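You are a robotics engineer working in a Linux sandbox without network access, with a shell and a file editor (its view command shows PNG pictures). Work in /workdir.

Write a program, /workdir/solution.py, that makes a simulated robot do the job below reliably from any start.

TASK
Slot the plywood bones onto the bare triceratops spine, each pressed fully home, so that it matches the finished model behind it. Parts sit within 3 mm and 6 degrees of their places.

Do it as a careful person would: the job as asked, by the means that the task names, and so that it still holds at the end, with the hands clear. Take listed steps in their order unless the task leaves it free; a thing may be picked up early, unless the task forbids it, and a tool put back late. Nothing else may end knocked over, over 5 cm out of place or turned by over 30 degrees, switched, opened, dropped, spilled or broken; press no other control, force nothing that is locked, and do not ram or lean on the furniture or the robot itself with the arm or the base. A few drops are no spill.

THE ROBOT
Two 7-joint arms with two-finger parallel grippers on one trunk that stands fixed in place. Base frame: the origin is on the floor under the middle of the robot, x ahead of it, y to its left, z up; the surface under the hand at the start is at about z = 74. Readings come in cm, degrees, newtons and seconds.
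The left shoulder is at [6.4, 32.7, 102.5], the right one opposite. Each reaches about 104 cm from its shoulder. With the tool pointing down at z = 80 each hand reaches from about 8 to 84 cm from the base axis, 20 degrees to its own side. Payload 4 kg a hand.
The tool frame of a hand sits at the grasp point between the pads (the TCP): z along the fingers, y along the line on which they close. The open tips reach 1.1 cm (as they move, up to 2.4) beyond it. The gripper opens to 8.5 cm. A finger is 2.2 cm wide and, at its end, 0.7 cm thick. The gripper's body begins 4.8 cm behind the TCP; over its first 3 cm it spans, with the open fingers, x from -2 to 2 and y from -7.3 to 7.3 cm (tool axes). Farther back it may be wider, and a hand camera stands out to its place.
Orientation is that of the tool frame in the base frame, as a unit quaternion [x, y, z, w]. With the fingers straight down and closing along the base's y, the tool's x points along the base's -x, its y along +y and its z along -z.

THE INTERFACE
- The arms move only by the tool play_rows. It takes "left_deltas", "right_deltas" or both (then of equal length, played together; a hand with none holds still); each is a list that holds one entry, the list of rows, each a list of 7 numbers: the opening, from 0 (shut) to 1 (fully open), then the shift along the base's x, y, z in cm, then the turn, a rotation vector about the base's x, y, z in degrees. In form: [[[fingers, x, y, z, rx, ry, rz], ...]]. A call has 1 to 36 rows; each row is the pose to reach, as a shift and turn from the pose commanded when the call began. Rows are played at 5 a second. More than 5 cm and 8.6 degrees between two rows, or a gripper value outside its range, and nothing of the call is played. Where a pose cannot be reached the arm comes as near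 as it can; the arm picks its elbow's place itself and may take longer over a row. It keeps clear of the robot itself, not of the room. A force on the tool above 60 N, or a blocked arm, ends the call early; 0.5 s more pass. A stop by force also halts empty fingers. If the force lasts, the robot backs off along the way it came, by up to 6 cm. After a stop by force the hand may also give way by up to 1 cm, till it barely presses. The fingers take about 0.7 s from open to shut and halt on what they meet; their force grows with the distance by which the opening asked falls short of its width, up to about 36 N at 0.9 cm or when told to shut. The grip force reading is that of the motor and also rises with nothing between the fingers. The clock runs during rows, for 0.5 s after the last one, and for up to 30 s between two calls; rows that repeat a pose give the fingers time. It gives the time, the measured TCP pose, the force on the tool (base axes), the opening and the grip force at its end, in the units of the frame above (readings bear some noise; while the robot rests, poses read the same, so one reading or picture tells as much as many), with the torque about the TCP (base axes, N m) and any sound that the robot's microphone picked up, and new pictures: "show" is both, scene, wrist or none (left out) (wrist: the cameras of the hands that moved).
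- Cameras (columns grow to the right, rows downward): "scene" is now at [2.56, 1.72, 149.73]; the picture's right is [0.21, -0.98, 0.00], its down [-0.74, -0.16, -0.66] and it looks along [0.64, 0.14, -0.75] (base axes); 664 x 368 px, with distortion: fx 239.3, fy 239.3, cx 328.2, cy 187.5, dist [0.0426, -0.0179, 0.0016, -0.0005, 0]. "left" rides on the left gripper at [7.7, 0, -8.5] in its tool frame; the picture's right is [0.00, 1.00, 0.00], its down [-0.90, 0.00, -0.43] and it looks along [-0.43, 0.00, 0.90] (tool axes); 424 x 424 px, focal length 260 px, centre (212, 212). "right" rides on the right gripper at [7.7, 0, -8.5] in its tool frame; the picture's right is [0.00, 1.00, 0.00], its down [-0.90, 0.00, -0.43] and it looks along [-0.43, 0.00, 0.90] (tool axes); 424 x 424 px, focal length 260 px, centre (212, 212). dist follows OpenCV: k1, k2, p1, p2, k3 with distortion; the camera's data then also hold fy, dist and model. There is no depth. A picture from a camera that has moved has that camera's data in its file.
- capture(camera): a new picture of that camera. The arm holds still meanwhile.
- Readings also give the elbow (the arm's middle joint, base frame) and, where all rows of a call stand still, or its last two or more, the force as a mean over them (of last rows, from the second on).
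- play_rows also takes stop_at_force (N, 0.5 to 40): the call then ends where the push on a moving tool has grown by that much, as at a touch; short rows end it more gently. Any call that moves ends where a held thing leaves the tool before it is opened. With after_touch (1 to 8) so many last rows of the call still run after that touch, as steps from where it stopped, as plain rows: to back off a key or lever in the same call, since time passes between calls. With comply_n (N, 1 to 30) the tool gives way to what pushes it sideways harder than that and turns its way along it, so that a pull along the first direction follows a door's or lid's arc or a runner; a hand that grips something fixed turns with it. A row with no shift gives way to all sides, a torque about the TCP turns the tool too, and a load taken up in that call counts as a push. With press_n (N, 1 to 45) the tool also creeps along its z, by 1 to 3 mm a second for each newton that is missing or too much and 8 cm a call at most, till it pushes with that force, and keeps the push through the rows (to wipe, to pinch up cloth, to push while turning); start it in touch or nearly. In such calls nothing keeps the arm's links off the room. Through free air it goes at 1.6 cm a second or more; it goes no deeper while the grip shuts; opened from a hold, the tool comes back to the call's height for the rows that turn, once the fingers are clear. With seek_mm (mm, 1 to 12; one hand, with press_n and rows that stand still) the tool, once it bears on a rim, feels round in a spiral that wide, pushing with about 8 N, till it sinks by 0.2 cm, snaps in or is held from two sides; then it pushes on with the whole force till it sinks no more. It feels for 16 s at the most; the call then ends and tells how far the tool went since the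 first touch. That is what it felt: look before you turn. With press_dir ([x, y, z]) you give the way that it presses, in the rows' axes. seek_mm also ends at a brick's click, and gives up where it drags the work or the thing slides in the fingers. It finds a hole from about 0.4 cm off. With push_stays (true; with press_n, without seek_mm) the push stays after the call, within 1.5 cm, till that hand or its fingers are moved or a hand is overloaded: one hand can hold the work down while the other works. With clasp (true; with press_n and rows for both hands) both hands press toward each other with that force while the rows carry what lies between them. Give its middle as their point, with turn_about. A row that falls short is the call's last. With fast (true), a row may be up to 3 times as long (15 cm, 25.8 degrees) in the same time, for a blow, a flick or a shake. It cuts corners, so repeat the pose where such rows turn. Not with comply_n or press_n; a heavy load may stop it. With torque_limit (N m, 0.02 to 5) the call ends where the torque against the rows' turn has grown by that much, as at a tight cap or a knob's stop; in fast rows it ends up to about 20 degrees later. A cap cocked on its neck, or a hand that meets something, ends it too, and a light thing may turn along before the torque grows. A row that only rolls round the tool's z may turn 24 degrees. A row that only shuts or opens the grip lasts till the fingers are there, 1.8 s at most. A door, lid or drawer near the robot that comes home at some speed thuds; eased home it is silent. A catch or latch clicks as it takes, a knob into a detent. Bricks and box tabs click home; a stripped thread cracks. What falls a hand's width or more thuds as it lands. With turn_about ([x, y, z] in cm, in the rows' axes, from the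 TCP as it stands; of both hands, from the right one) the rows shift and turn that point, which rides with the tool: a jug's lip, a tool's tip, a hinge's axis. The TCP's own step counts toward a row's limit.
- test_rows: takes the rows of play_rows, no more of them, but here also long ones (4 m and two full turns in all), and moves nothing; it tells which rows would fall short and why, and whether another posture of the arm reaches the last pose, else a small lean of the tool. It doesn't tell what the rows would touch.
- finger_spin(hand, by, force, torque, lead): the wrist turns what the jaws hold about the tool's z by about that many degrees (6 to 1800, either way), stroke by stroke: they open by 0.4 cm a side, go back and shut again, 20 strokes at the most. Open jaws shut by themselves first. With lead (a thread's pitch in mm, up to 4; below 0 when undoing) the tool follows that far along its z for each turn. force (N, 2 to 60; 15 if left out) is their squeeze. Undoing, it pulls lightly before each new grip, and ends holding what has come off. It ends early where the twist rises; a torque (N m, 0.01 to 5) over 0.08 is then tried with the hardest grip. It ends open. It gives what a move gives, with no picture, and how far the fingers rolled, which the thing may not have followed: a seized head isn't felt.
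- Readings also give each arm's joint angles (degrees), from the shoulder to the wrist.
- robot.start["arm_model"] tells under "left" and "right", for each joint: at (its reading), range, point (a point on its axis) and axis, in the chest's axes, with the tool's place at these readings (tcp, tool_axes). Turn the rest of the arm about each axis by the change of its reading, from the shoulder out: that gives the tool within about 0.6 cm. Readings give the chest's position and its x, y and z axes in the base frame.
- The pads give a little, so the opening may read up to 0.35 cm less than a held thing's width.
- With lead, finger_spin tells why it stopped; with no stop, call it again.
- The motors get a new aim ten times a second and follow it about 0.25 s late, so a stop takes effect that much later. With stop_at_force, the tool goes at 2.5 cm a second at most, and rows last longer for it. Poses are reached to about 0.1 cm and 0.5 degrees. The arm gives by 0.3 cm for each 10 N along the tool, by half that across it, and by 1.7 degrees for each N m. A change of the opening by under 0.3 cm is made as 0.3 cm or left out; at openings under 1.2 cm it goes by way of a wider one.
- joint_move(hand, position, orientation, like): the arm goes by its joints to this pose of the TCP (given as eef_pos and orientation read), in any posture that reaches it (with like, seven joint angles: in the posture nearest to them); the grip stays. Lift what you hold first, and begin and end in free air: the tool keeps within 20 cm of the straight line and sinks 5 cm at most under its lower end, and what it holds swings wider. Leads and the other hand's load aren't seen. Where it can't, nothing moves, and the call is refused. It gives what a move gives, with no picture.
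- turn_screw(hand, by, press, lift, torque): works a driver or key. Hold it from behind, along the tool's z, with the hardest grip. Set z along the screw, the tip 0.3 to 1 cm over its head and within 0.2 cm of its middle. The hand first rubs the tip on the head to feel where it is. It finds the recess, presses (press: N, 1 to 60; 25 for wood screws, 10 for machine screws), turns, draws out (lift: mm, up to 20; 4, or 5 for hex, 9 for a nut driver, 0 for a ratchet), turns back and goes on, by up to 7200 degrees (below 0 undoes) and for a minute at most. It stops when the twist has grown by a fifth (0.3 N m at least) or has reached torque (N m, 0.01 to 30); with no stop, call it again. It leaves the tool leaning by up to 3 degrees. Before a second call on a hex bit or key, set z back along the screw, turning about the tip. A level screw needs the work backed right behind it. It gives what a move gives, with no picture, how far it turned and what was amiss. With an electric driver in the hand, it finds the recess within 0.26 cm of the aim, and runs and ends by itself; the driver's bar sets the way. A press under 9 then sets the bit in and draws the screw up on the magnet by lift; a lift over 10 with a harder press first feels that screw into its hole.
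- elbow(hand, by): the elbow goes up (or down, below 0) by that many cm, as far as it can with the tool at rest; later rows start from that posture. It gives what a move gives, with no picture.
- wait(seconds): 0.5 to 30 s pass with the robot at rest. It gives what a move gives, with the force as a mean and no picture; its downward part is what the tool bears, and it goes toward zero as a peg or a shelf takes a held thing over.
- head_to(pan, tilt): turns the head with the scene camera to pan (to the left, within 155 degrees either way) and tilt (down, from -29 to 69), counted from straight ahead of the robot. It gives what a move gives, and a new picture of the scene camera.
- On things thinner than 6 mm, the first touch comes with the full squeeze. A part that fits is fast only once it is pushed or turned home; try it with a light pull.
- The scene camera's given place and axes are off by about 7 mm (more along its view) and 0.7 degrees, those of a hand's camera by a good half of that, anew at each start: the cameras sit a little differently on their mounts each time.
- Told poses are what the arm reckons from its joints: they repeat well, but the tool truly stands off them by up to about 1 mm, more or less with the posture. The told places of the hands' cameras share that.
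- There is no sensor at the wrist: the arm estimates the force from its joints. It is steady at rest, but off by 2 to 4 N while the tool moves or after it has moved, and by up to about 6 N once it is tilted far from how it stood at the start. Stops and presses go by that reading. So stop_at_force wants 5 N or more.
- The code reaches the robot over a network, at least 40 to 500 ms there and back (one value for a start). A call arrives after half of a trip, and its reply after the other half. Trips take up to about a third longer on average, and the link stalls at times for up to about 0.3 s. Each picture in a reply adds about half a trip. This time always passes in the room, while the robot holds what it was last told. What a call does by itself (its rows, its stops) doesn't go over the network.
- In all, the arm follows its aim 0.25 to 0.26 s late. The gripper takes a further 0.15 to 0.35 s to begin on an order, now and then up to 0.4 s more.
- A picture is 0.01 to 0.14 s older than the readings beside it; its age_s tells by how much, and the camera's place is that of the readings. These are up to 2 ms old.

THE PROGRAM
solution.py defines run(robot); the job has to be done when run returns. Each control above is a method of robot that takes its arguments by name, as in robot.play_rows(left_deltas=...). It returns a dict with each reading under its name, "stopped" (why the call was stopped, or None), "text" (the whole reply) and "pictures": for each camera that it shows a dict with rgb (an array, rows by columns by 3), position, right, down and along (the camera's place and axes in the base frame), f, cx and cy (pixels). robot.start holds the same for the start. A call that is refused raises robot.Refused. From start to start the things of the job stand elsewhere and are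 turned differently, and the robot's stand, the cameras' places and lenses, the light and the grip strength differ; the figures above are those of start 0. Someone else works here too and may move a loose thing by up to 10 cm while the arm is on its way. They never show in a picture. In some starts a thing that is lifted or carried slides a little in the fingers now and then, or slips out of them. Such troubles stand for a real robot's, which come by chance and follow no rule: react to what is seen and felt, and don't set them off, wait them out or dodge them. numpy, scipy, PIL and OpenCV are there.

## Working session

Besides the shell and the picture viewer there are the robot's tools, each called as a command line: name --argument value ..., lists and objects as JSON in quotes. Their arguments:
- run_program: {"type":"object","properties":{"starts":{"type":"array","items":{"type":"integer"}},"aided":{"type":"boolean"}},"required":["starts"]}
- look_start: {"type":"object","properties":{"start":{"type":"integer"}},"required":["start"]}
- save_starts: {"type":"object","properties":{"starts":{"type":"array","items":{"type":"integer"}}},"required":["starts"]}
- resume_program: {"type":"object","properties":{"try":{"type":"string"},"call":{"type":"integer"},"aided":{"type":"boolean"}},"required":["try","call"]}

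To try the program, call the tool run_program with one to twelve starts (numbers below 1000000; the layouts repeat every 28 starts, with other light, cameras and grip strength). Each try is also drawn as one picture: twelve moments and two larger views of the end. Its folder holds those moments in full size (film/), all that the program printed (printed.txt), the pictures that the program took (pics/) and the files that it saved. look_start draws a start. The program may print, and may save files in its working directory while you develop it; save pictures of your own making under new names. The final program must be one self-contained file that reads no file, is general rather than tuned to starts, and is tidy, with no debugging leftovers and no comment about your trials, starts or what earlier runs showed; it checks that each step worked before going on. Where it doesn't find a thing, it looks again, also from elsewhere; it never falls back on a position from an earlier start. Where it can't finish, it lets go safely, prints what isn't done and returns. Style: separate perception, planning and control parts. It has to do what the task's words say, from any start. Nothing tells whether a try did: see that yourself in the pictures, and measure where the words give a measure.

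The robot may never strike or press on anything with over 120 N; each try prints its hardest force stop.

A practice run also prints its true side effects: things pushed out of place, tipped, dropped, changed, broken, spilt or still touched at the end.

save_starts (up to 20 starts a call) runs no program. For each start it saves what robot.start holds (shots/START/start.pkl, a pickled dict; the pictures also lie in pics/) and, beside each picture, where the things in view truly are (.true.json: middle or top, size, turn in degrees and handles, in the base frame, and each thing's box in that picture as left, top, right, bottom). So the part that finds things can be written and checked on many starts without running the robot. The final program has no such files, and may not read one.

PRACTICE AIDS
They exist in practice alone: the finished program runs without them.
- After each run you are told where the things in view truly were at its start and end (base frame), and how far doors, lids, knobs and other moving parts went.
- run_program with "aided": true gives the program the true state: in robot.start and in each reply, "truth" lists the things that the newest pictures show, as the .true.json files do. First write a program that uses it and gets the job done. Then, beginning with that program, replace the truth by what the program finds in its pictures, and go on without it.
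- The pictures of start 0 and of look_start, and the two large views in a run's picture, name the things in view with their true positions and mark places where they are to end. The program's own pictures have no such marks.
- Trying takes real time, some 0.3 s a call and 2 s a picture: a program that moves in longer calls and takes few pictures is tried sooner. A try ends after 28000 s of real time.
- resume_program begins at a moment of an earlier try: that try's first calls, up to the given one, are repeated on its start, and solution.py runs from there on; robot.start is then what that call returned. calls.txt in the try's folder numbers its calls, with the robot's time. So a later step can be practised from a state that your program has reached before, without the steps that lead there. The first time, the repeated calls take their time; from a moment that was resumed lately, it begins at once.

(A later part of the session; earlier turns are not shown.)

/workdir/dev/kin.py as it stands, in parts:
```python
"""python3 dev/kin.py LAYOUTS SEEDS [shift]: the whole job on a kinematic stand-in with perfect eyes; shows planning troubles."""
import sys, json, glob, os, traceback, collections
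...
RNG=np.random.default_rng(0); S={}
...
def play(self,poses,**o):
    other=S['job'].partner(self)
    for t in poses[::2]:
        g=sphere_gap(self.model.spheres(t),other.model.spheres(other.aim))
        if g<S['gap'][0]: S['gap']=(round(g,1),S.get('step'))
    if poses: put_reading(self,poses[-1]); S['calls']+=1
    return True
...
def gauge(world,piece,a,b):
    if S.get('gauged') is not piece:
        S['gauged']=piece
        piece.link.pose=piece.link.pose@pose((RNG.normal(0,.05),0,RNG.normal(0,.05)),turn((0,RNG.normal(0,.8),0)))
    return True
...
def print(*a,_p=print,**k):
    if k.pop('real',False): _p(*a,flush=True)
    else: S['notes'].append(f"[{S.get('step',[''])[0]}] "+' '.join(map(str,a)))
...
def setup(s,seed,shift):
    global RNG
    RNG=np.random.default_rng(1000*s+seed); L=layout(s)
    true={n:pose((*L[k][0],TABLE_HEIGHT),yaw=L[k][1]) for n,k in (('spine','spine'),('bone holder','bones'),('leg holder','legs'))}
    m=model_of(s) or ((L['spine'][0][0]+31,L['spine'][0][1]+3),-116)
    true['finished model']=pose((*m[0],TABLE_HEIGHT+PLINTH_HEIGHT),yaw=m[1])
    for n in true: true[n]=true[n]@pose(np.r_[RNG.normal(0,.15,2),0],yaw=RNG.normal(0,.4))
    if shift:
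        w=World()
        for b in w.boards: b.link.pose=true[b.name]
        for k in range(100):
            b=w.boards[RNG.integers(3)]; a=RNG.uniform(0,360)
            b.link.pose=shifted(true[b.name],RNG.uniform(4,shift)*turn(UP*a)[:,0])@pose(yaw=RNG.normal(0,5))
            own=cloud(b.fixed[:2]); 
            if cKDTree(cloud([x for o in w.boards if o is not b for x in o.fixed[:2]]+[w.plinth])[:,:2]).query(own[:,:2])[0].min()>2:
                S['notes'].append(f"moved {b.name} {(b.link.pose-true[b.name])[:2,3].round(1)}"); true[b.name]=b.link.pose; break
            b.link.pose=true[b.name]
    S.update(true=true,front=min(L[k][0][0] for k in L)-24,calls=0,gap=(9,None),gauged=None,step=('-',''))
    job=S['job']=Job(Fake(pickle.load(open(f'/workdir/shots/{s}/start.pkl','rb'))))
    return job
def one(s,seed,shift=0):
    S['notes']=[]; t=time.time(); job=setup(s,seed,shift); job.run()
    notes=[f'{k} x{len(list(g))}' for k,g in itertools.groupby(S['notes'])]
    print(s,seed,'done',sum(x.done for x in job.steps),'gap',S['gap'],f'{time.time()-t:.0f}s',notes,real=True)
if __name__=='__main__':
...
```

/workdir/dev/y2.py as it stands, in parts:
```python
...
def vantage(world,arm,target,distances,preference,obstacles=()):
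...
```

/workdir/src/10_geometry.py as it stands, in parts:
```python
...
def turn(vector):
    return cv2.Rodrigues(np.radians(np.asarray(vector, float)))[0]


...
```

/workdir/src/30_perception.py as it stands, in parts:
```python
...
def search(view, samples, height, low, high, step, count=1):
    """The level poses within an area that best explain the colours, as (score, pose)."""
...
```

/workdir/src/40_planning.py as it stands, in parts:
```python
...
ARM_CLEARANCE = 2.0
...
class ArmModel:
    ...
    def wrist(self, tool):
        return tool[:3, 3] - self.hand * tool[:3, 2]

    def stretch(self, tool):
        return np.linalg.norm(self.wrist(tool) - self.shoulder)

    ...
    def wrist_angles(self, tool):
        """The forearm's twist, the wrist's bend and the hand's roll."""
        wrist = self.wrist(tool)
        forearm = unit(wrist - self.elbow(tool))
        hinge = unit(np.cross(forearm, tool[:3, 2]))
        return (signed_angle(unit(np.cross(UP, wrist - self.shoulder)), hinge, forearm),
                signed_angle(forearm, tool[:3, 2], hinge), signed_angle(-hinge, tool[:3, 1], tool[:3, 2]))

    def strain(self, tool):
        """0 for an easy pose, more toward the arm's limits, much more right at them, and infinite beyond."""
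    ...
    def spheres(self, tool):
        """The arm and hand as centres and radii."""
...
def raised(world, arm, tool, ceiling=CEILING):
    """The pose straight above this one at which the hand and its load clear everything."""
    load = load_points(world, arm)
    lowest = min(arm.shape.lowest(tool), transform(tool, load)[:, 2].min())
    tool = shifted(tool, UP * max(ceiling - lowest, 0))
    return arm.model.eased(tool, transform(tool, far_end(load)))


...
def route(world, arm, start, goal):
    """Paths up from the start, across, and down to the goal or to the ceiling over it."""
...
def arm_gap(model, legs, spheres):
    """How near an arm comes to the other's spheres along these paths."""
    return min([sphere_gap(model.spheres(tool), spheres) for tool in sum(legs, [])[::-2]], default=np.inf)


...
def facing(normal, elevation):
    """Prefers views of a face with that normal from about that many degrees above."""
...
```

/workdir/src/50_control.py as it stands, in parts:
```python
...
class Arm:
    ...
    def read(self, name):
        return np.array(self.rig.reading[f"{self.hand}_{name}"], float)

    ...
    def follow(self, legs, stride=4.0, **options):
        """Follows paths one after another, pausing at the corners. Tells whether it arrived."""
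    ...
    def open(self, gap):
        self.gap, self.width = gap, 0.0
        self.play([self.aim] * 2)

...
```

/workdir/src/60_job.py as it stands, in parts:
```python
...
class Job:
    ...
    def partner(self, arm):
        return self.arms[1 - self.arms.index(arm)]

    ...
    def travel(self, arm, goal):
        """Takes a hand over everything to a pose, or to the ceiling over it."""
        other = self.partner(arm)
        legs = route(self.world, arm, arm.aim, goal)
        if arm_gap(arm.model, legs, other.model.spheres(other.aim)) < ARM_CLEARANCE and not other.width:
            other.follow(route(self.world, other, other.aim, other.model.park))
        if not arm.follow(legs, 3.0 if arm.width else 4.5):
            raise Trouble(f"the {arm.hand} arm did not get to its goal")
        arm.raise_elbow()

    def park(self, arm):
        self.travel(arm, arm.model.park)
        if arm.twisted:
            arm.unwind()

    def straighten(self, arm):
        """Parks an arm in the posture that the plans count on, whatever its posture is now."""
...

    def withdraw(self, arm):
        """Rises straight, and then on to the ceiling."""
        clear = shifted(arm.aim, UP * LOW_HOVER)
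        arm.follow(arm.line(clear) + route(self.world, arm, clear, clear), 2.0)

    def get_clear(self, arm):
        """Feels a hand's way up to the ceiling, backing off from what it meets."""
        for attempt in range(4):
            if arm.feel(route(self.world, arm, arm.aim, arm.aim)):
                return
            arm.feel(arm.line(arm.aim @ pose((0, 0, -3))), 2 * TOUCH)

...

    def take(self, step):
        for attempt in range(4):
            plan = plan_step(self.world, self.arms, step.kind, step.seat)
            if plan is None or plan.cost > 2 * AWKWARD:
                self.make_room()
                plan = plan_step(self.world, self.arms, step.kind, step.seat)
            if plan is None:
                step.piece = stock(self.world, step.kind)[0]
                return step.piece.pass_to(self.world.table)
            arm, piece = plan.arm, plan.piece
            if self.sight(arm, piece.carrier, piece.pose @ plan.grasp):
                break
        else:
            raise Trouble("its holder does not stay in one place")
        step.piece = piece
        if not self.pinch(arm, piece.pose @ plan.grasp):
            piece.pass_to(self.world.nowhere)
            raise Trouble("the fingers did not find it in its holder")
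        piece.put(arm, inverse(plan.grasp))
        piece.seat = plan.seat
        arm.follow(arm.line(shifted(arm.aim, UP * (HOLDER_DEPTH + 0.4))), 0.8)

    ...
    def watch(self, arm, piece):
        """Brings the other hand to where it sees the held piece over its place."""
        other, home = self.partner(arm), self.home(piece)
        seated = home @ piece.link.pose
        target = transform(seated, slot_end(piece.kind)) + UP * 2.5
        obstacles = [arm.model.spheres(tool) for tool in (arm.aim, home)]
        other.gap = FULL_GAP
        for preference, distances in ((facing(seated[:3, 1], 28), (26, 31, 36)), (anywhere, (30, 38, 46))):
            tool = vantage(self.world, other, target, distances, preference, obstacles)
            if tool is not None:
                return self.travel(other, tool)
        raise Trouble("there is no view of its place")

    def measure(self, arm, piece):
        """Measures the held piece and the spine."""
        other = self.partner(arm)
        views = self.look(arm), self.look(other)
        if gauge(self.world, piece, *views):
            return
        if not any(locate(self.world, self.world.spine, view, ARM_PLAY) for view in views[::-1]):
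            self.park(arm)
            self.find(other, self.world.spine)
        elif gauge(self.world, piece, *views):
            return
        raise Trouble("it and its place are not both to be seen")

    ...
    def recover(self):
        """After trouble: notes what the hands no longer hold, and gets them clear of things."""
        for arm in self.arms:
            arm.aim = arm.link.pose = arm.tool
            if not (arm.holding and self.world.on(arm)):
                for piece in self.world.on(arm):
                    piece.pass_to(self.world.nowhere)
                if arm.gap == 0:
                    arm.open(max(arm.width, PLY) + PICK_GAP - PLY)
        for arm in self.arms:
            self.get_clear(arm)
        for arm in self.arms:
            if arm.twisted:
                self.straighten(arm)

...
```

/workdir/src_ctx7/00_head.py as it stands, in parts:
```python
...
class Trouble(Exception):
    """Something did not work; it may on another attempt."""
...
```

```bash
cd /workdir && cp -r src src_ctx8 && python3 - <<'EOF'
import re
p='src/60_job.py'; s=open(p).read()
old=s[s.index('        other = self.partner(arm)\n        legs = route(self.world, arm, arm.aim, goal)'):s.index('        if not arm.follow(legs, 3.0 if arm.width else 4.5):')]
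new='''        other = self.partner(arm)
        legs = route(self.world, arm, arm.aim, goal)
        if not other.width:
            retreat = route(self.world, other, other.aim, other.model.park)
            if min(arm_gap(arm.model, legs, other.model.spheres(other.aim)),
                   arm_gap(other.model, retreat, arm.model.spheres(raised(self.world, arm, goal)))) < ARM_CLEARANCE:
                other.follow(retreat)
'''
s=s.replace(old,new)
s=s.replace('"""Takes a hand over everything to a pose, or to the ceiling over it."""','"""Takes a hand over everything to a pose, or to the ceiling over it.\n\n        The other hand, if empty, first makes way where it would be met or hemmed in.\n        """')
old=s[s.index('        for preference, distances in ((facing(seated[:3, 1], 28)'):s.index('    def measure(self, arm, piece):')]
new='''        for attempt in range(2):
            for preference, distances in ((facing(seated[:3, 1], 28), (26, 31, 36)), (anywhere, (30, 38, 46))):
                tool = vantage(self.world, other, target, distances, preference, obstacles)
                if tool is not None:
                    return self.travel(other, tool)
            self.park(other)
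        raise Trouble("there is no view of its place")

'''
s=s.replace(old,new)
open(p,'w').write(s)
p='dev/kin.py'; s=open(p).read()
s=s.replace("""        if g<S['gap'][0]: S['gap']=(round(g,1),S.get('step'))
""","""        if g<S['gap'][0]: S['gap']=(round(float(g),1),S.get('step'))
        if self.model.strain(t)==np.inf:
            tw,b,ro=np.abs(self.model.wrist_angles(t)); st=self.model.stretch(t)
            for k,v,bad in (('near',-st,st<31),('far',st,st>self.model.reach),('chest',-np.linalg.norm(self.model.wrist(t)[:2]),np.linalg.norm(self.model.wrist(t)[:2])<29),('twist',tw,tw>100),('flat',-b,b<12),('bent',b,b>112),('roll',ro,ro>152)):
                if bad: S['lim'][k]=max(S['lim'].get(k,-999),round(v))
""").replace("calls=0,","calls=0,lim={},").replace("f'{time.time()-t:.0f}s',notes","f'{time.time()-t:.0f}s',S['calls'],S['lim'],notes")
s=s.replace("RNG.normal(0,.05),0,RNG.normal(0,.05)),turn((0,RNG.normal(0,.8),0))","RNG.normal(0,.03),0,RNG.normal(0,.03)),turn((0,RNG.normal(0,.3),0))")
open(p,'w').write(s)
EOF
export OMP_NUM_THREADS=1 OPENBLAS_NUM_THREADS=1; (python3 dev/kin.py "range(28)" "[0]" > v/kin_a.txt 2>&1 &  (python3 dev/kin.py "[25]" "[5]" 10; python3 dev/kin.py "range(24,-1,-1)" "[4]" 10) > v/kin_b.txt 2>&1; wait); cat v/kin_a.txt v/kin_b.txt | cut -c1-200
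```

```text
0 0 done 10 gap (3.2, (2, 'hind leg')) 30s 128 {'chest': -29} ['slide spine x1']
1 0 done 10 gap (2.6, ('-', '')) 8s 117 {} []
2 0 done 10 gap (2.0, (5, 'foreleg')) 7s 118 {'roll': 162} []
3 0 done 10 gap (2.2, (8, 'short rib')) 8s 119 {'roll': 170} []
4 0 done 10 gap (3.0, (5, 'foreleg')) 9s 118 {} []
5 0 done 10 gap (2.2, (2, 'hind leg')) 9s 119 {'roll': 167} []
6 0 done 10 gap (2.5, (8, 'short rib')) 8s 119 {'roll': 171} []
7 0 done 10 gap (2.9, (2, 'hind leg')) 9s 118 {'roll': 172} []
8 0 done 10 gap (2.4, (2, 'hind leg')) 7s 120 {'roll': 165} []
9 0 done 10 gap (2.1, (2, 'hind leg')) 19s 128 {} ['slide spine x1']
10 0 done 10 gap (2.8, (8, 'short rib')) 22s 137 {} ['slide bone holder x1', 'slide spine x1']
11 0 done 10 gap (2.1, (4, 'foreleg')) 8s 118 {} []
12 0 done 10 gap (2.5, (8, 'short rib')) 7s 118 {} []
13 0 done 10 gap (2.4, (2, 'hind leg')) 7s 120 {'roll': 163} []
14 0 done 10 gap (2.8, (4, 'foreleg')) 44s 139 {'roll': 162} ['slide spine x1', 'slide leg holder x1']
15 0 done 10 gap (2.8, (7, 'long rib')) 7s 120 {'chest': -29} []
16 0 done 10 gap (2.7, (8, 'short rib')) 8s 118 {} []
17 0 done 10 gap (2.9, (4, 'foreleg')) 7s 117 {} []
18 0 done 10 gap (2.8, (8, 'short rib')) 7s 119 {} []
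19 0 done 10 gap (2.1, (5, 'foreleg')) 7s 120 {'roll': 178} []
20 0 done 10 gap (2.6, (5, 'foreleg')) 7s 119 {} []
21 0 done 10 gap (2.3, ('-', '')) 7s 116 {'roll': 173} []
22 0 done 10 gap (3.0, (5, 'foreleg')) 7s 118 {} []
23 0 done 10 gap (3.4, (2, 'hind leg')) 12s 127 {'roll': 159, 'far': 73} ['slide spine x1']
24 0 done 10 gap (2.7, (2, 'hind leg')) 10s 125 {'roll': 161} ['slide spine x1']
25 0 done 10 gap (2.1, (0, 'hip bone')) 7s 119 {'roll': 174, 'chest': -28} []
26 0 done 10 gap (2.9, (5, 'foreleg')) 9s 128 {'roll': 160} ['slide spine x1']
27 0 done 10 gap (3.6, (2, 'hind leg')) 11s 125 {} ['slide spine x1']
25 5 done 10 gap (3.2, (3, 'hind leg')) 8s 119 {'roll': 174, 'chest': -28} ['moved bone holder [-6.8  4.3] x1']
24 4 done 10 gap (2.9, (2, 'hind leg')) 10s 118 {'roll': 161} ['moved spine [-6.8  4.9] x1']
23 4 done 10 gap (3.4, (3, 'hind leg')) 19s 127 {'roll': 159} ['moved leg holder [-5.8 -7.9] x1', 'slide spine x1']
22 4 done 10 gap (2.7, (7, 'long rib')) 9s 119 {} ['moved leg holder [ 3.6 -6. ] x1']
21 4 done 10 gap (3.1, (4, 'foreleg')) 8s 116 {'roll': 173} ['moved leg holder [ 4.1 -7.8] x1']
20 4 done 10 gap (3.0, (8, 'short rib')) 7s 120 {} ['moved spine [-4.  -3.5] x1']
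19 4 done 10 gap (2.1, (5, 'foreleg')) 12s 120 {'roll': 178} ['moved bone holder [-4.8  0.9] x1']
18 4 done 10 gap (2.8, (8, 'short rib')) 7s 119 {} ['moved leg holder [-6.2 -1.7] x1']
17 4 done 10 gap (3.0, (4, 'foreleg')) 7s 117 {} ['moved leg holder [ 4.3 -1.5] x1']
16 4 done 10 gap (2.0, (2, 'hind leg')) 10s 117 {} ['moved bone holder [-6.3  4.5] x1']
15 4 done 10 gap (2.8, (7, 'long rib')) 8s 120 {'chest': -29} ['moved leg holder [-3.4 -4.3] x1']
14 4 done 10 gap (2.8, (4, 'foreleg')) 16s 130 {'roll': 162} ['moved leg holder [-6.6  0.3] x1', 'slide spine x1']
13 4 done 10 gap (2.2, (8, 'short rib')) 8s 119 {'roll': 163} ['moved leg holder [-4.9  3.6] x1']
12 4 done 10 gap (2.7, (5, 'foreleg')) 7s 117 {} ['moved spine [-3.9 -1.8] x1']
11 4 done 10 gap (3.0, (8, 'short rib')) 7s 119 {} ['moved leg holder [-6.1  2.1] x1']
10 4 done 10 gap (2.8, (8, 'short rib')) 35s 137 {} ['moved leg holder [ 2.1 -4.1] x1', 'slide bone holder x1', 'slide spine x1']
9 4 done 10 gap (2.0, (2, 'hind leg')) 15s 128 {} ['moved bone holder [0.4 5.1] x1', 'slide spine x1']
8 4 done 10 gap (2.3, (2, 'hind leg')) 7s 120 {'roll': 165} ['moved bone holder [ 6.6 -5.5] x1']
7 4 done 10 gap (2.9, (2, 'hind leg')) 9s 118 {'roll': 172} ['moved bone holder [-1.4  5.4] x1']
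6 4 done 10 gap (2.5, (8, 'short rib')) 7s 119 {'roll': 171} ['moved bone holder [4. 7.] x1']
5 4 done 10 gap (2.2, (2, 'hind leg')) 9s 119 {'roll': 167} ['moved leg holder [4.7 3. ] x1']
4 4 done 10 gap (3.0, (2, 'hind leg')) 8s 118 {} ['moved spine [-2.5 -3.5] x1']
3 4 done 10 gap (2.2, (8, 'short rib')) 7s 120 {'roll': 170} ['moved leg holder [-6.9 -6.3] x1']
2 4 done 10 gap (2.0, (5, 'foreleg')) 7s 118 {'roll': 162} ['moved leg holder [-2.6  8.9] x1']
1 4 done 10 gap (3.1, (4, 'foreleg')) 7s 118 {} ['moved leg holder [-5.9  0.3] x1']
0 4 done 10 gap (3.1, (8, 'short rib')) 13s 127 {} ['moved leg holder [ 9.4 -1.9] x1', 'slide spine x1']
```

```bash
cd /workdir && python3 - <<'EOF'
import re,glob,ast
for f in sorted(glob.glob('runs/01[46]_*/trace.txt')):
    last={}; out=[]
    for l in open(f):
        m=re.search(r'#(\d+) t\d+ ([lr]) .* gap \S+ (\[[-\d, ]+\])',l)
        if m: last[m[2]]=(int(m[1]),ast.literal_eval(m[3]))
        if '> take' in l:
            out+=[(h,n,j) for h,(n,j) in last.items() if abs(j[2])>45]
    print(f,out)
EOF
```

```text
runs/014_start76/trace.txt []
runs/014_start85/trace.txt []
runs/014_start86/trace.txt [('r', 238, [12, 23, -53, 105, 60, 58, 87])]
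runs/014_start87/trace.txt []
runs/014_start88/trace.txt [('l', 34, [18, 23, -48, 103, 55, 42, 84]), ('l', 58, [28, 39, -48, 94, 81, 67, 102])]
runs/014_start89/trace.txt []
runs/014_start90/trace.txt [('l', 225, [-48, 29, -46, 105, -32, 40, -30])]
runs/014_start91/trace.txt []
runs/014_start92/trace.txt [('r', 238, [46, 18, 50, 109, -55, 55, -88])]
runs/014_start93/trace.txt []
runs/014_start94/trace.txt []
runs/014_start95/trace.txt []
runs/016_start104/trace.txt [('l', 161, [-38, 32, -68, 120, 5, 12, 174])]
runs/016_start105/trace.txt []
runs/016_start107/trace.txt []
runs/016_start109/trace.txt []
runs/016_start110/trace.txt []
runs/016_start111/trace.txt []
```

```bash
cd /workdir && diff -r src src_ctx8; python3 - <<'EOF'
p='src/60_job.py'; s=open(p).read()
if 'def untwist' not in s:
    s=s.replace('''        for arm in self.arms:
            self.get_clear(arm)
        for arm in self.arms:
            if arm.twisted:
                self.straighten(arm)
''','''        for arm in self.arms:
            self.get_clear(arm)
        self.untwist()
''')
    s=s.replace('''    def withdraw(self, arm):
''','''    def untwist(self):
        for arm in self.arms:
            if arm.twisted:
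                self.straighten(arm)

    def withdraw(self, arm):
''')
    s=s.replace('''    def take(self, step):
        for attempt in range(4):
''','''    def take(self, step):
        """Lifts a piece for a step just clear of its holder."""
        self.untwist()
        for attempt in range(4):
''')
    open(p,'w').write(s)
EOF
echo ======; diff -r src src_ctx8 | head -80
```

```text
diff -r src/60_job.py src_ctx8/60_job.py
31,34c31
<         """Takes a hand over everything to a pose, or to the ceiling over it.
< 
<         The other hand, if empty, first makes way where it would be met or hemmed in.
<         """
---
>         """Takes a hand over everything to a pose, or to the ceiling over it."""
37,41c34,35
<         if not other.width:
<             retreat = route(self.world, other, other.aim, other.model.park)
<             if min(arm_gap(arm.model, legs, other.model.spheres(other.aim)),
<                    arm_gap(other.model, retreat, arm.model.spheres(raised(self.world, arm, goal)))) < ARM_CLEARANCE:
<                 other.follow(retreat)
---
>         if arm_gap(arm.model, legs, other.model.spheres(other.aim)) < ARM_CLEARANCE and not other.width:
>             other.follow(route(self.world, other, other.aim, other.model.park))
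401,406c395,398
<         for attempt in range(2):
<             for preference, distances in ((facing(seated[:3, 1], 28), (26, 31, 36)), (anywhere, (30, 38, 46))):
<                 tool = vantage(self.world, other, target, distances, preference, obstacles)
<                 if tool is not None:
<                     return self.travel(other, tool)
<             self.park(other)
---
>         for preference, distances in ((facing(seated[:3, 1], 28), (26, 31, 36)), (anywhere, (30, 38, 46))):
>             tool = vantage(self.world, other, target, distances, preference, obstacles)
>             if tool is not None:
>                 return self.travel(other, tool)
======
diff -r src/60_job.py src_ctx8/60_job.py
31,34c31
<         """Takes a hand over everything to a pose, or to the ceiling over it.
< 
<         The other hand, if empty, first makes way where it would be met or hemmed in.
<         """
---
>         """Takes a hand over everything to a pose, or to the ceiling over it."""
37,41c34,35
<         if not other.width:
<             retreat = route(self.world, other, other.aim, other.model.park)
<             if min(arm_gap(arm.model, legs, other.model.spheres(other.aim)),
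<                    arm_gap(other.model, retreat, arm.model.spheres(raised(self.world, arm, goal)))) < ARM_CLEARANCE:
<                 other.follow(retreat)
---
>         if arm_gap(arm.model, legs, other.model.spheres(other.aim)) < ARM_CLEARANCE and not other.width:
>             other.follow(route(self.world, other, other.aim, other.model.park))
60,64d53
<     def untwist(self):
<         for arm in self.arms:
<             if arm.twisted:
<                 self.straighten(arm)
< 
204,205d192
<         """Lifts a piece for a step just clear of its holder."""
<         self.untwist()
408,413c395,398
<         for attempt in range(2):
<             for preference, distances in ((facing(seated[:3, 1], 28), (26, 31, 36)), (anywhere, (30, 38, 46))):
<                 tool = vantage(self.world, other, target, distances, preference, obstacles)
<                 if tool is not None:
<                     return self.travel(other, tool)
<             self.park(other)
---
>         for preference, distances in ((facing(seated[:3, 1], 28), (26, 31, 36)), (anywhere, (30, 38, 46))):
>             tool = vantage(self.world, other, target, distances, preference, obstacles)
>             if tool is not None:
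>                 return self.travel(other, tool)
532c517,519
<         self.untwist()
---
>         for arm in self.arms:
>             if arm.twisted:
>                 self.straighten(arm)
```

```bash
cd /workdir && cat src/10_geometry.py src/30_perception.py
```

```text
# ======================================================================================
# Geometry
# ======================================================================================

def pose(position=(0, 0, 0), axes=None, yaw=0.0):
    result = np.eye(4)
    result[:3, :3] = turn(UP * yaw) if axes is None else axes
    result[:3, 3] = position
    return result


def turn(vector):
    return cv2.Rodrigues(np.radians(np.asarray(vector, float)))[0]


def turn_vector(axes):
    return Rotation.from_matrix(axes).as_rotvec(degrees=True)


def inverse(frame):
    return pose(-frame[:3, :3].T @ frame[:3, 3], frame[:3, :3].T)


def transform(frame, points):
    return np.asarray(points, float) @ frame[:3, :3].T + frame[:3, 3]


def shifted(frame, shift):
    return pose(frame[:3, 3] + shift, frame[:3, :3])


def turned_about(frame, vector, pivot):
    axes = turn(vector)
    return pose(pivot - axes @ pivot, axes) @ frame


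def deviation(a, b):
    """Shift and rotation vector that lead from pose a to pose b, in the axes of a."""
    step = inverse(a) @ b
    return np.r_[step[:3, 3], turn_vector(step[:3, :3])]


def separation(a, b):
    """Distance and angle between two poses."""
    step = deviation(a, b)
    return np.linalg.norm(step[:3]), np.linalg.norm(step[3:])


def unit(vector):
    return vector / max(np.linalg.norm(vector), 1e-9)


def wrapped(angle):
    return (angle + 180) % 360 - 180


def bearing(vector):
    return np.degrees(np.arctan2(vector[1], vector[0]))


class Link:
    """One pose in a chain of poses; a fit may adjust it."""

    def __init__(self, value=None):
        self.pose = np.eye(4) if value is None else np.array(value, float)


def composed(chain):
    result = np.eye(4)
    for link in chain:
        result = result @ link.pose
    return result


DOT_SPACING = 0.15


class Plate:
    """An outline in the x-z plane with a thickness along y."""

    def __init__(self, outline, thickness, colour, rim="rim"):
        corners = np.array(outline, float)
        following = np.roll(corners, -1, 0)
        if np.sum(corners[:, 0] * following[:, 1] - corners[:, 1] * following[:, 0]) < 0:
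            corners = corners[::-1]
        self.outline, self.thickness, self.colour, self.rim = corners, thickness, colour, rim
        sides = np.roll(corners, -1, 0) - corners
        lengths = np.linalg.norm(sides, axis=1)
        count = len(corners)
        first, second = np.arange(count), (np.arange(count) + 1) % count
        self.points = np.vstack([np.insert(corners, 1, y, 1) for y in (-thickness / 2, thickness / 2)])
        self.quads = np.c_[first, second, second + count, first + count]
        self.normals = np.vstack([np.c_[sides[:, 1], 0 * lengths, -sides[:, 0]] / lengths[:, None],
                                  [0, -1, 0], [0, 1, 0]])
        self.anchors = np.r_[first, 0, count]
        self.low, self.high = self.points.min(0), self.points.max(0)
        self.middle = (self.low + self.high) / 2
        spacing = 0.25 if thickness < 1 else 0.7
        self.border = np.vstack([np.linspace(a, a + side, int(length / spacing) + 1, endpoint=False)
                                 for a, side, length in zip(corners, sides, lengths)])
        levels = np.linspace(-thickness / 2, thickness / 2, int(thickness / spacing) + 2)
        face = self.inner_points(2 * spacing)
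        self.cloud = np.vstack([np.insert(self.border, 1, y, 1) for y in levels]
                               + [np.insert(face, 1, y, 1) for y in levels[[0, -1]]])

    def dots(self):
        """A fine grid over the plate's middle plane."""
        return np.insert(np.array([p for p in self.grid(DOT_SPACING) if self.depth(p) > 0]), 1, 0, 1)

    def depth_map(self):
        xs, zs = (np.arange(self.low[i] - 1, self.high[i] + 1, 0.1) for i in (0, 2))
        return np.array([[self.depth((x, z)) for z in zs] for x in xs])

    def distances(self, points):
        """How far points lie outside the plate; exact within a centimetre of it."""
        cells = np.round((points[..., ::2] - self.low[::2] + 1) / 0.1).astype(int)
        cells = cells.clip(0, np.array(self.depth_map.shape) - 1)
        return np.maximum(-self.depth_map[cells[..., 0], cells[..., 1]], np.abs(points[..., 1]) - self.thickness / 2)

    def depth(self, point):
        """How far a point (x, z) lies inside the outline."""
        return cv2.pointPolygonTest(self.outline.astype(np.float32), (float(point[0]), float(point[1])), True)

    def grid(self, spacing, margin=0.0):
        xs, zs = (np.arange(self.low[i] - margin + spacing / 2, self.high[i] + margin, spacing) for i in (0, 2))
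        return np.array(list(itertools.product(xs, zs))).reshape(-1, 2)

    def inner_points(self, spacing):
        return np.array([p for p in self.grid(spacing) if self.depth(p) > 0.1]).reshape(-1, 2)


def block(length, width, height, colour):
    return Plate([(-length / 2, 0), (length / 2, 0), (length / 2, height), (-length / 2, height)],
                 width, colour, colour)


def mirrored(half):
    """A whole outline from the half that runs from the middle line back to it."""
    return half + [(-x, z) for x, z in half[-2:0:-1]]
# ======================================================================================
# Perception: draw the kit as it is believed to stand and compare that with pictures
# ======================================================================================

FINE = 3
FACES = 5
TOP_FACE, FLAT_FACE = 2, 4
WIDE_STEPS = (12, 9, 6, 4, 3, 2, 2)
# Each colour as (log red/green, log blue/green), counted from the colour of the table.
TINTS = {"grey": (0, 0), "wood": (0.23, -0.35), "rim": (0.35, -0.45), "brown": (0.4, -0.45), "pale": (0.04, -0.19),
         "yellow": (0.22, -1.0), "orange": (0.5, -0.72), "green": (-0.38, -0.6), "blue": (-0.52, 0.44)}


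def camera_pose(picture):
    axes = np.array([picture["right"], picture["down"], picture["along"]]).T
    return pose(picture["position"], Rotation.from_matrix(axes).as_matrix())


class View:
    """A picture, the camera that took it, and a mask of the pixels that count.

    The camera's pose is the told one, then the error of its mount, then this view's own error.
    """

    def __init__(self, picture, mount):
        self.focal = float(picture["f"])
        self.centre = np.array([picture["cx"], picture["cy"]]) - 0.5
        rgb = np.asarray(picture["rgb"])
        if picture.get("dist") is not None:
            lens = np.array([[self.focal, 0, self.centre[0]], [0, picture.get("fy", self.focal), self.centre[1]],
                             [0, 0, 1]])
            plain = lens.copy()
            plain[1, 1] = self.focal
            rgb = cv2.undistort(rgb, lens, np.asarray(picture["dist"], float), None, plain)
        self.rgb = rgb.astype(np.float32)
        self.slack = Link()
        self.chain = [Link(camera_pose(picture)), mount, self.slack]
        self.mask = np.zeros(rgb.shape[:2], np.uint8)
        self.mask[4:-4, 4:-4] = 1

    @property
    def pose(self):
        return composed(self.chain)

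    def project(self, points):
        seen = transform(inverse(self.pose), points)
        return seen[..., :2] / np.maximum(seen[..., 2:], 1e-3) * self.focal + self.centre

    def sample(self, image, points):
        at = self.project(points).clip(-1e4, 1e4).astype(np.float32)
        return cv2.remap(image, at[..., 0], at[..., 1], cv2.INTER_LINEAR)

    def shows(self, point):
        at = self.project(point)
        return bool(np.all((at > 15) & (at < np.array(self.mask.shape[::-1]) - 15))
                    and self.around(point, 3).mask.mean() > 0.3)

    def hide(self, solids, margin):
        """Masks convex solids, each given by its corners."""
        covered = np.zeros_like(self.mask)
        for corners in solids:
            if transform(inverse(self.pose), corners)[:, 2].min() > 0.5:
                cv2.fillConvexPoly(covered, cv2.convexHull(self.project(corners).astype(np.int32)), 1)
        self.mask[cv2.dilate(covered, np.ones((2 * margin + 1,) * 2, np.uint8)) > 0] = 0

    def around(self, point, radius):
        """The part of the view that shows a ball."""
        part, middle = copy.copy(self), self.project(point)
        reach = radius * self.focal / np.linalg.norm(point - self.pose[:3, 3]) + 12
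        size = np.array(self.mask.shape[::-1])
        x0, y0 = np.clip(middle - reach, 0, size - 20).astype(int)
        x1, y1 = np.clip(middle + reach, 20, size).astype(int)
        part.rgb, part.centre = self.rgb[y0:y1, x0:x1].copy(), self.centre - (x0, y0)
        part.mask = np.pad(self.mask[y0 + 4:y1 - 4, x0 + 4:x1 - 4], 4)
        return part

    def shade(self):
        """Each pixel as (log red/green, log blue/green, log brightness), counted from the table's."""
        logs = np.log(cv2.GaussianBlur(self.rgb, (0, 0), 0.8) + 3)
        shade = np.dstack([logs[..., [0, 2]] - logs[..., [1]], logs[..., 1]])
        area = np.stack(np.broadcast_arrays(np.arange(38.0, 88)[:, None], np.arange(-50.0, 50), TABLE_HEIGHT), -1)
        table = self.sample(shade, area)[self.sample(self.mask.astype(np.float32), area) > 0.99]
        if len(table) < 30:
            table = shade.reshape(-1, 3)
        warmth = table[:, 0] - table[:, 1]
        return shade - np.median(table[warmth <= np.quantile(warmth, 0.5)], 0)

    def likeness(self, colour):
        """How much each pixel looks like that colour: 1 or -1, and 0 where masked."""
        aim, tint = np.array(TINTS[colour], np.float32), self.shade[..., :2]
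        strength = np.clip(tint @ aim / max(aim @ aim, 1e-6), 0.65, 1.4)
        miss = np.linalg.norm(tint - strength[..., None] * aim, axis=2) / (0.09 + 0.09 * np.linalg.norm(aim))
        alike = 1 / (1 + miss ** 4)
        if colour == "pale":
            alike *= np.clip(self.shade[..., 2] / 0.2 + 0.5, 0, 1)
        return ((2 * alike - 1) * self.mask).astype(np.float32)


def render(view, bodies):
    """Which face of which body shows at each fine pixel (0 for none), and 1 / its depth."""
    size = np.array(view.rgb.shape[1::-1]) * FINE
    nearness, labels = np.zeros(size[::-1], np.float32), np.zeros(size[::-1], np.uint8)
    focal, centre, to_camera = view.focal * FINE, (view.centre + 0.5) * FINE - 0.5, inverse(view.pose)
    for index, body in enumerate(bodies):
        plate, frame = body.plate, to_camera @ body.pose
        points = transform(frame, plate.points)
        if points[:, 2].min() < 1:
            continue
        pixels = points[:, :2] / points[:, 2:] * focal + centre
        low = np.maximum(np.floor(pixels.min(0)), 0).astype(int)
        high = np.minimum(np.ceil(pixels.max(0)) + 1, size).astype(int)
        if (high <= low).any():
            continue
        count, normals = len(plate.quads), plate.normals @ frame[:3, :3].T
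        offsets = (normals * points[plate.anchors]).sum(1)
        faces = np.full((high - low)[::-1], count + 2, np.uint8)
        corners = np.round((pixels - low) * 16).astype(np.int32)
        for face in np.argsort(-np.linalg.norm(points[plate.quads].mean(1), axis=1)):
            if offsets[face] < 0:
                cv2.fillConvexPoly(faces, corners[plate.quads[face]], int(face), 8, 4)
        for side in (0, 1):
            if offsets[count + side] < 0:
                cv2.fillPoly(faces, [corners[side * count:(side + 1) * count]], count + side, 8, 4)

        def per_face(values, dtype=np.float32):
            return cv2.LUT(faces, np.resize(np.append(values, 0), 256).astype(dtype))

        planes, near = normals / np.minimum(offsets, -1e-3)[:, None], 1 / points[:, 2]
        x, y = (((np.arange(low[i], high[i]) - centre[i]) / focal).astype(np.float32) for i in (0, 1))
        here = np.clip(per_face(planes[:, 0]) * x + per_face(planes[:, 1]) * y[:, None] + per_face(planes[:, 2]),
                       per_face(np.r_[near[plate.quads].min(1), [near.min()] * 2]),
                       per_face(np.r_[near[plate.quads].max(1), [near.max()] * 2]))
        kinds = np.r_[np.arange(count) * (plate.colour == "wood"), FLAT_FACE, FLAT_FACE]
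        window = np.s_[low[1]:high[1], low[0]:high[0]]
        in_front = here > nearness[window]
        np.copyto(nearness[window], here, where=in_front)
        np.copyto(labels[window], per_face(kinds + 1 + FACES * index, np.uint8), where=in_front)
    return labels, nearness


def paint(view, bodies, labels, span):
    """The rendered faces in the colours that the picture has there.

    While the poses are rough, narrow faces take their colour from the boards' tops instead.
    """
    height, width = view.mask.shape
    painted = np.zeros_like(view.rgb)
    tops = [FACES * index + 1 + TOP_FACE for index, body in enumerate(bodies) if body.plate.colour == "wood"]
    on_top = np.isin(labels[1::FINE, 1::FINE], tops) & (view.mask > 0)
    wood = np.median(view.rgb[on_top], 0) if on_top.sum() > 50 else np.array([200.0, 150.0, 90.0])
    for label in np.flatnonzero(np.bincount(labels[::FINE, ::FINE].ravel())):
        area = cv2.compare(labels, int(label), cv2.CMP_EQ)
        x, y, w, h = cv2.boundingRect(area)
        x0, y0 = max(x // FINE - 3, 0), max(y // FINE - 3, 0)
        x1, y1 = min((x + w) // FINE + 4, width), min((y + h) // FINE + 4, height)
        cover = cv2.resize(area[y0 * FINE:y1 * FINE, x0 * FINE:x1 * FINE], (x1 - x0, y1 - y0),
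                           interpolation=cv2.INTER_AREA)
        cover = cv2.GaussianBlur(cover.astype(np.float32) / 255, (0, 0), 0.7)[..., None]
        window = np.s_[y0:y1, x0:x1]
        is_board = label and bodies[(label - 1) // FACES].plate.colour == "wood"
        if span > 20 and is_board and label not in tops:
            colour = wood * 0.75
        elif span > 20 and not is_board and label % FACES:
            colour = wood * (0.6, 0.48, 0.45)
        else:
            weight = cover ** 8 * view.mask[window][..., None] + 1e-9
            weighted = view.rgb[window] * weight
            mean = weighted.sum((0, 1)) / weight.sum()
            colour = (cv2.blur(weighted, (span, span)) + 0.02 * mean) / (cv2.blur(weight, (span, span)) + 0.02)[..., None]
        painted[window] += cover * colour
    return painted


class Edges:
    """Points on the edges of one body, and where one view shows each along its normal."""

    def __init__(self, view, body, points, normals, aims, weights):
        self.view, self.body, self.normals, self.aims, self.weights = view, body, normals, aims, weights
        self.points = transform(inverse(body.pose), points)

    def misses(self):
        return (self.view.project(transform(self.body.pose, self.points)) * self.normals).sum(1) - self.aims

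    def agreement(self):
        return self.weights * np.exp(-(self.misses() / 0.9) ** 2)

    def gradients(self, columns):
        """How the misses change with the links that have a place among the columns."""
        points, camera = transform(self.body.pose, self.points), self.view.pose
        seen = transform(inverse(camera), points)
        slope = np.c_[self.normals, -(self.normals * seen[:, :2] / seen[:, 2:]).sum(1)] * self.view.focal / seen[:, 2:]
        slope = slope @ camera[:3, :3].T
        result = np.zeros((len(points), len(columns), 6))
        for sign, chain in ((1, self.body.chain), (-1, self.view.chain)):
            for depth, link in enumerate(chain):
                if link in columns:
                    frame = composed(chain[:depth + 1])
                    twist = np.radians(np.cross(points - frame[:3, 3], slope))
                    result[:, columns[link]] += sign * np.c_[slope @ frame[:3, :3], twist @ frame[:3, :3]]
        return result.reshape(len(points), -1)


def match(view, bodies, reach):
    """Looks for each drawn edge in the picture, up to that many pixels to either side."""
    labels, nearness = render(view, bodies)
    drawn = paint(view, bodies, labels, 6 * reach + 1)
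    coarse, square = labels[1::FINE, 1::FINE], np.ones((3, 3), np.uint8)
    gx, gy = (cv2.Sobel(drawn, cv2.CV_32F, *order) / 8 for order in ((1, 0), (0, 1)))
    xx, xy, yy = (gx * gx).sum(2), (gx * gy).sum(2), (gy * gy).sum(2)
    steepness = np.sqrt(xx + yy)
    ys, xs = np.nonzero((cv2.dilate(coarse, square) != cv2.erode(coarse, square)) & (view.mask > 0) & (steepness > 3))
    if len(xs) < 10:
        return []
    angle = 0.5 * np.arctan2(2 * xy[ys, xs], (xx - yy)[ys, xs])
    pixels, normals = np.c_[xs, ys], np.c_[np.cos(angle), np.sin(angle)]

    def across(image, offsets):
        at = (pixels[:, None] + normals[:, None] * np.asarray(offsets)[:, None]).astype(np.float32)
        return cv2.remap(image, at[..., 0], at[..., 1], cv2.INTER_LINEAR, borderMode=cv2.BORDER_REPLICATE)

    before, at_edge, after = across(steepness, (-1, 0, 1)).T
    crest = (at_edge >= before) & (at_edge > after)
    if not crest.any():
        return []
    pixels, normals = pixels[crest], normals[crest]
    stride, half = max(0.5, reach / 6), 5
    steps = round(reach / stride)
    soft = [cv2.GaussianBlur(image, (0, 0), stride) if stride > 0.5 else image for image in (drawn, view.rgb)]
    wanted = across(soft[0], np.arange(-half, half + 1) * stride)
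    wanted -= wanted.mean(1, keepdims=True)
    seen = across(soft[1], np.arange(-half - steps, half + steps + 1) * stride)
    seen = np.lib.stride_tricks.sliding_window_view(seen, 2 * half + 1, axis=1)
    seen = seen - seen.mean(-1, keepdims=True)
    wanted_power, seen_power = (wanted ** 2).sum((1, 2))[:, None] + 1, (seen ** 2).sum((2, 3)) + 1
    gain = np.clip(np.sqrt(seen_power / wanted_power), 0.6, 1.7)
    scores = 2 * np.einsum("nsck,nkc->ns", seen, wanted) / (seen_power / gain + wanted_power * gain)
    rows, best = np.arange(len(scores)), scores.argmax(1)
    within = (best > 0) & (best < 2 * steps)
    best = best.clip(1, 2 * steps - 1)
    left, peak, right = (scores[rows, best + i] for i in (-1, 0, 1))
    shifts = stride * (best - steps + np.clip(0.5 * (right - left) / np.maximum(2 * peak - left - right, 1e-6), -0.5, 0.5))
    power = np.minimum(wanted_power[:, 0], seen_power[rows, best])
    weights = within * np.clip((peak - 0.7) / 0.25, 0, 1) * power / (power + 2000)

    around = np.array(list(itertools.product(range(-4, 5, 2), repeat=2)))
    fine = (pixels[:, None] * FINE + 1 + around).clip(0, np.array(labels.shape[::-1]) - 1)
    nearest = fine[rows, nearness[fine[..., 1], fine[..., 0]].argmax(1)]
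    owners = (labels[nearest[:, 1], nearest[:, 0]].astype(int) - 1) // FACES
    depths = 1 / np.maximum(nearness[nearest[:, 1], nearest[:, 0]], 1e-3)
    points = transform(view.pose, np.c_[(pixels - view.centre) / view.focal, np.ones(len(rows))] * depths[:, None])
    aims = (pixels * normals).sum(1) + shifts
    return [Edges(view, body, *(values[owners == index] for values in (points, normals, aims, weights)))
            for index, body in enumerate(bodies) if (owners == index).any()]


def fit(scenes, freedom, reaches):
    """Adjusts links so that the bodies of each (view, bodies) lie on their edges in the picture.

    freedom gives for each link how far it may be off: three shifts and three turns.
    """
    columns = {link: index for index, link in enumerate(freedom)}
    before = [link.pose.copy() for link in freedom]
    firmness = 1 / np.concatenate([np.maximum(spread, 1e-3) for spread in freedom.values()]) ** 2
    found = []
    for reach in reaches:
        found = [edges for view, bodies in scenes for edges in match(view, bodies, reach)]
        for _ in range(4):
            normal = np.diag(firmness)
            pull = np.concatenate([deviation(old, link.pose) for old, link in zip(before, freedom)]) * firmness
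            for edges in found:
                misses, gradients = edges.misses(), edges.gradients(columns)
                weights = 0.1 * edges.weights / (1 + (misses / (0.25 * reach)) ** 2) ** 2
                normal += gradients.T @ (gradients * weights[:, None])
                pull += gradients.T @ (weights * misses)
            for link, step in zip(freedom, -np.linalg.solve(normal, pull).reshape(-1, 6)):
                link.pose = link.pose @ pose(step[:3], turn(step[3:]))
    return found


def support(found, bodies, view=None):
    """The share of these bodies' edges that the pictures bear out."""
    values = [edges.agreement() for edges in found if edges.body in bodies and view in (None, edges.view)]
    return sum(value.sum() for value in values) / (sum(len(value) for value in values) + 15)


def colour_samples(bodies, frame):
    """Points that should show a certain colour, as (point in that frame, colour, weight)."""
    groups = {"wood": [], "surround": [], "ply": []}
    for body in bodies:
        plate, to_frame = body.plate, inverse(frame) @ body.pose
        if plate.colour == "wood":
            length, width, height = plate.high
            for x, y in itertools.product(np.linspace(-1, 1, 9) * (length - 0.7), np.linspace(-1, 1, 5) * (width - 0.7)):
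                groups["wood"].append((transform(to_frame, (x, y, height)), "wood"))
            for share, side in itertools.product(np.linspace(-1, 1, 9), (-1, 1)):
                for x, y in ((share * length, side * (width + 1.8)), (side * (length + 1.8), share * width)):
                    groups["surround"].append((transform(to_frame, (x, y, height / 2)), "grey"))
        elif plate is not POST:
            groups["ply"] += [(transform(to_frame, (x, 0, z)), plate.colour) for x, z in plate.inner_points(1.1)]
    groups = [group for group in groups.values() if group]
    return [(point, colour, 1 / len(group) / len(groups)) for group in groups for point, colour in group]


def search(view, samples, height, low, high, step, count=1):
    """The level poses within an area that best explain the colours, as (score, pose)."""
    pad = int(max(np.linalg.norm(point[:2]) for point, _, _ in samples) / step) + 2
    xs, ys = (np.arange(-pad, (high[i] - low[i]) / step + pad + 1) * step + low[i] for i in (0, 1))
    shape = len(xs) - 2 * pad, len(ys) - 2 * pad
    keys = [(round(point[2] / step) * step, colour) for point, colour, _ in samples]
    maps = {colour: view.likeness(colour) for colour in {colour for _, colour in keys}}
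    layers = {(z, colour): view.sample(maps[colour], np.stack(np.broadcast_arrays(xs[:, None], ys, height + z), -1))
              for z, colour in set(keys)}
    points, yaws = np.array([point for point, _, _ in samples]), np.arange(0, 360, 5)
    scores = np.zeros((len(yaws), *shape), np.float32)
    for score, yaw in zip(scores, yaws):
        cells = np.round(transform(pose(yaw=yaw), points)[:, :2] / step).astype(int) + pad
        for (i, j), key, (_, _, weight) in zip(cells, keys, samples):
            score += weight * layers[key][i:i + shape[0], j:j + shape[1]]
    results, apart = [], int(3 / step)
    for _ in range(count):
        k, i, j = np.unravel_index(scores.argmax(), scores.shape)
        results.append((float(scores[k, i, j]), pose((xs[i + pad], ys[j + pad], height), yaw=yaws[k])))
        scores[np.abs(wrapped(yaws - yaws[k])) < 40, max(i - apart, 0):i + apart + 1, max(j - apart, 0):j + apart + 1] = -1
    return results
```

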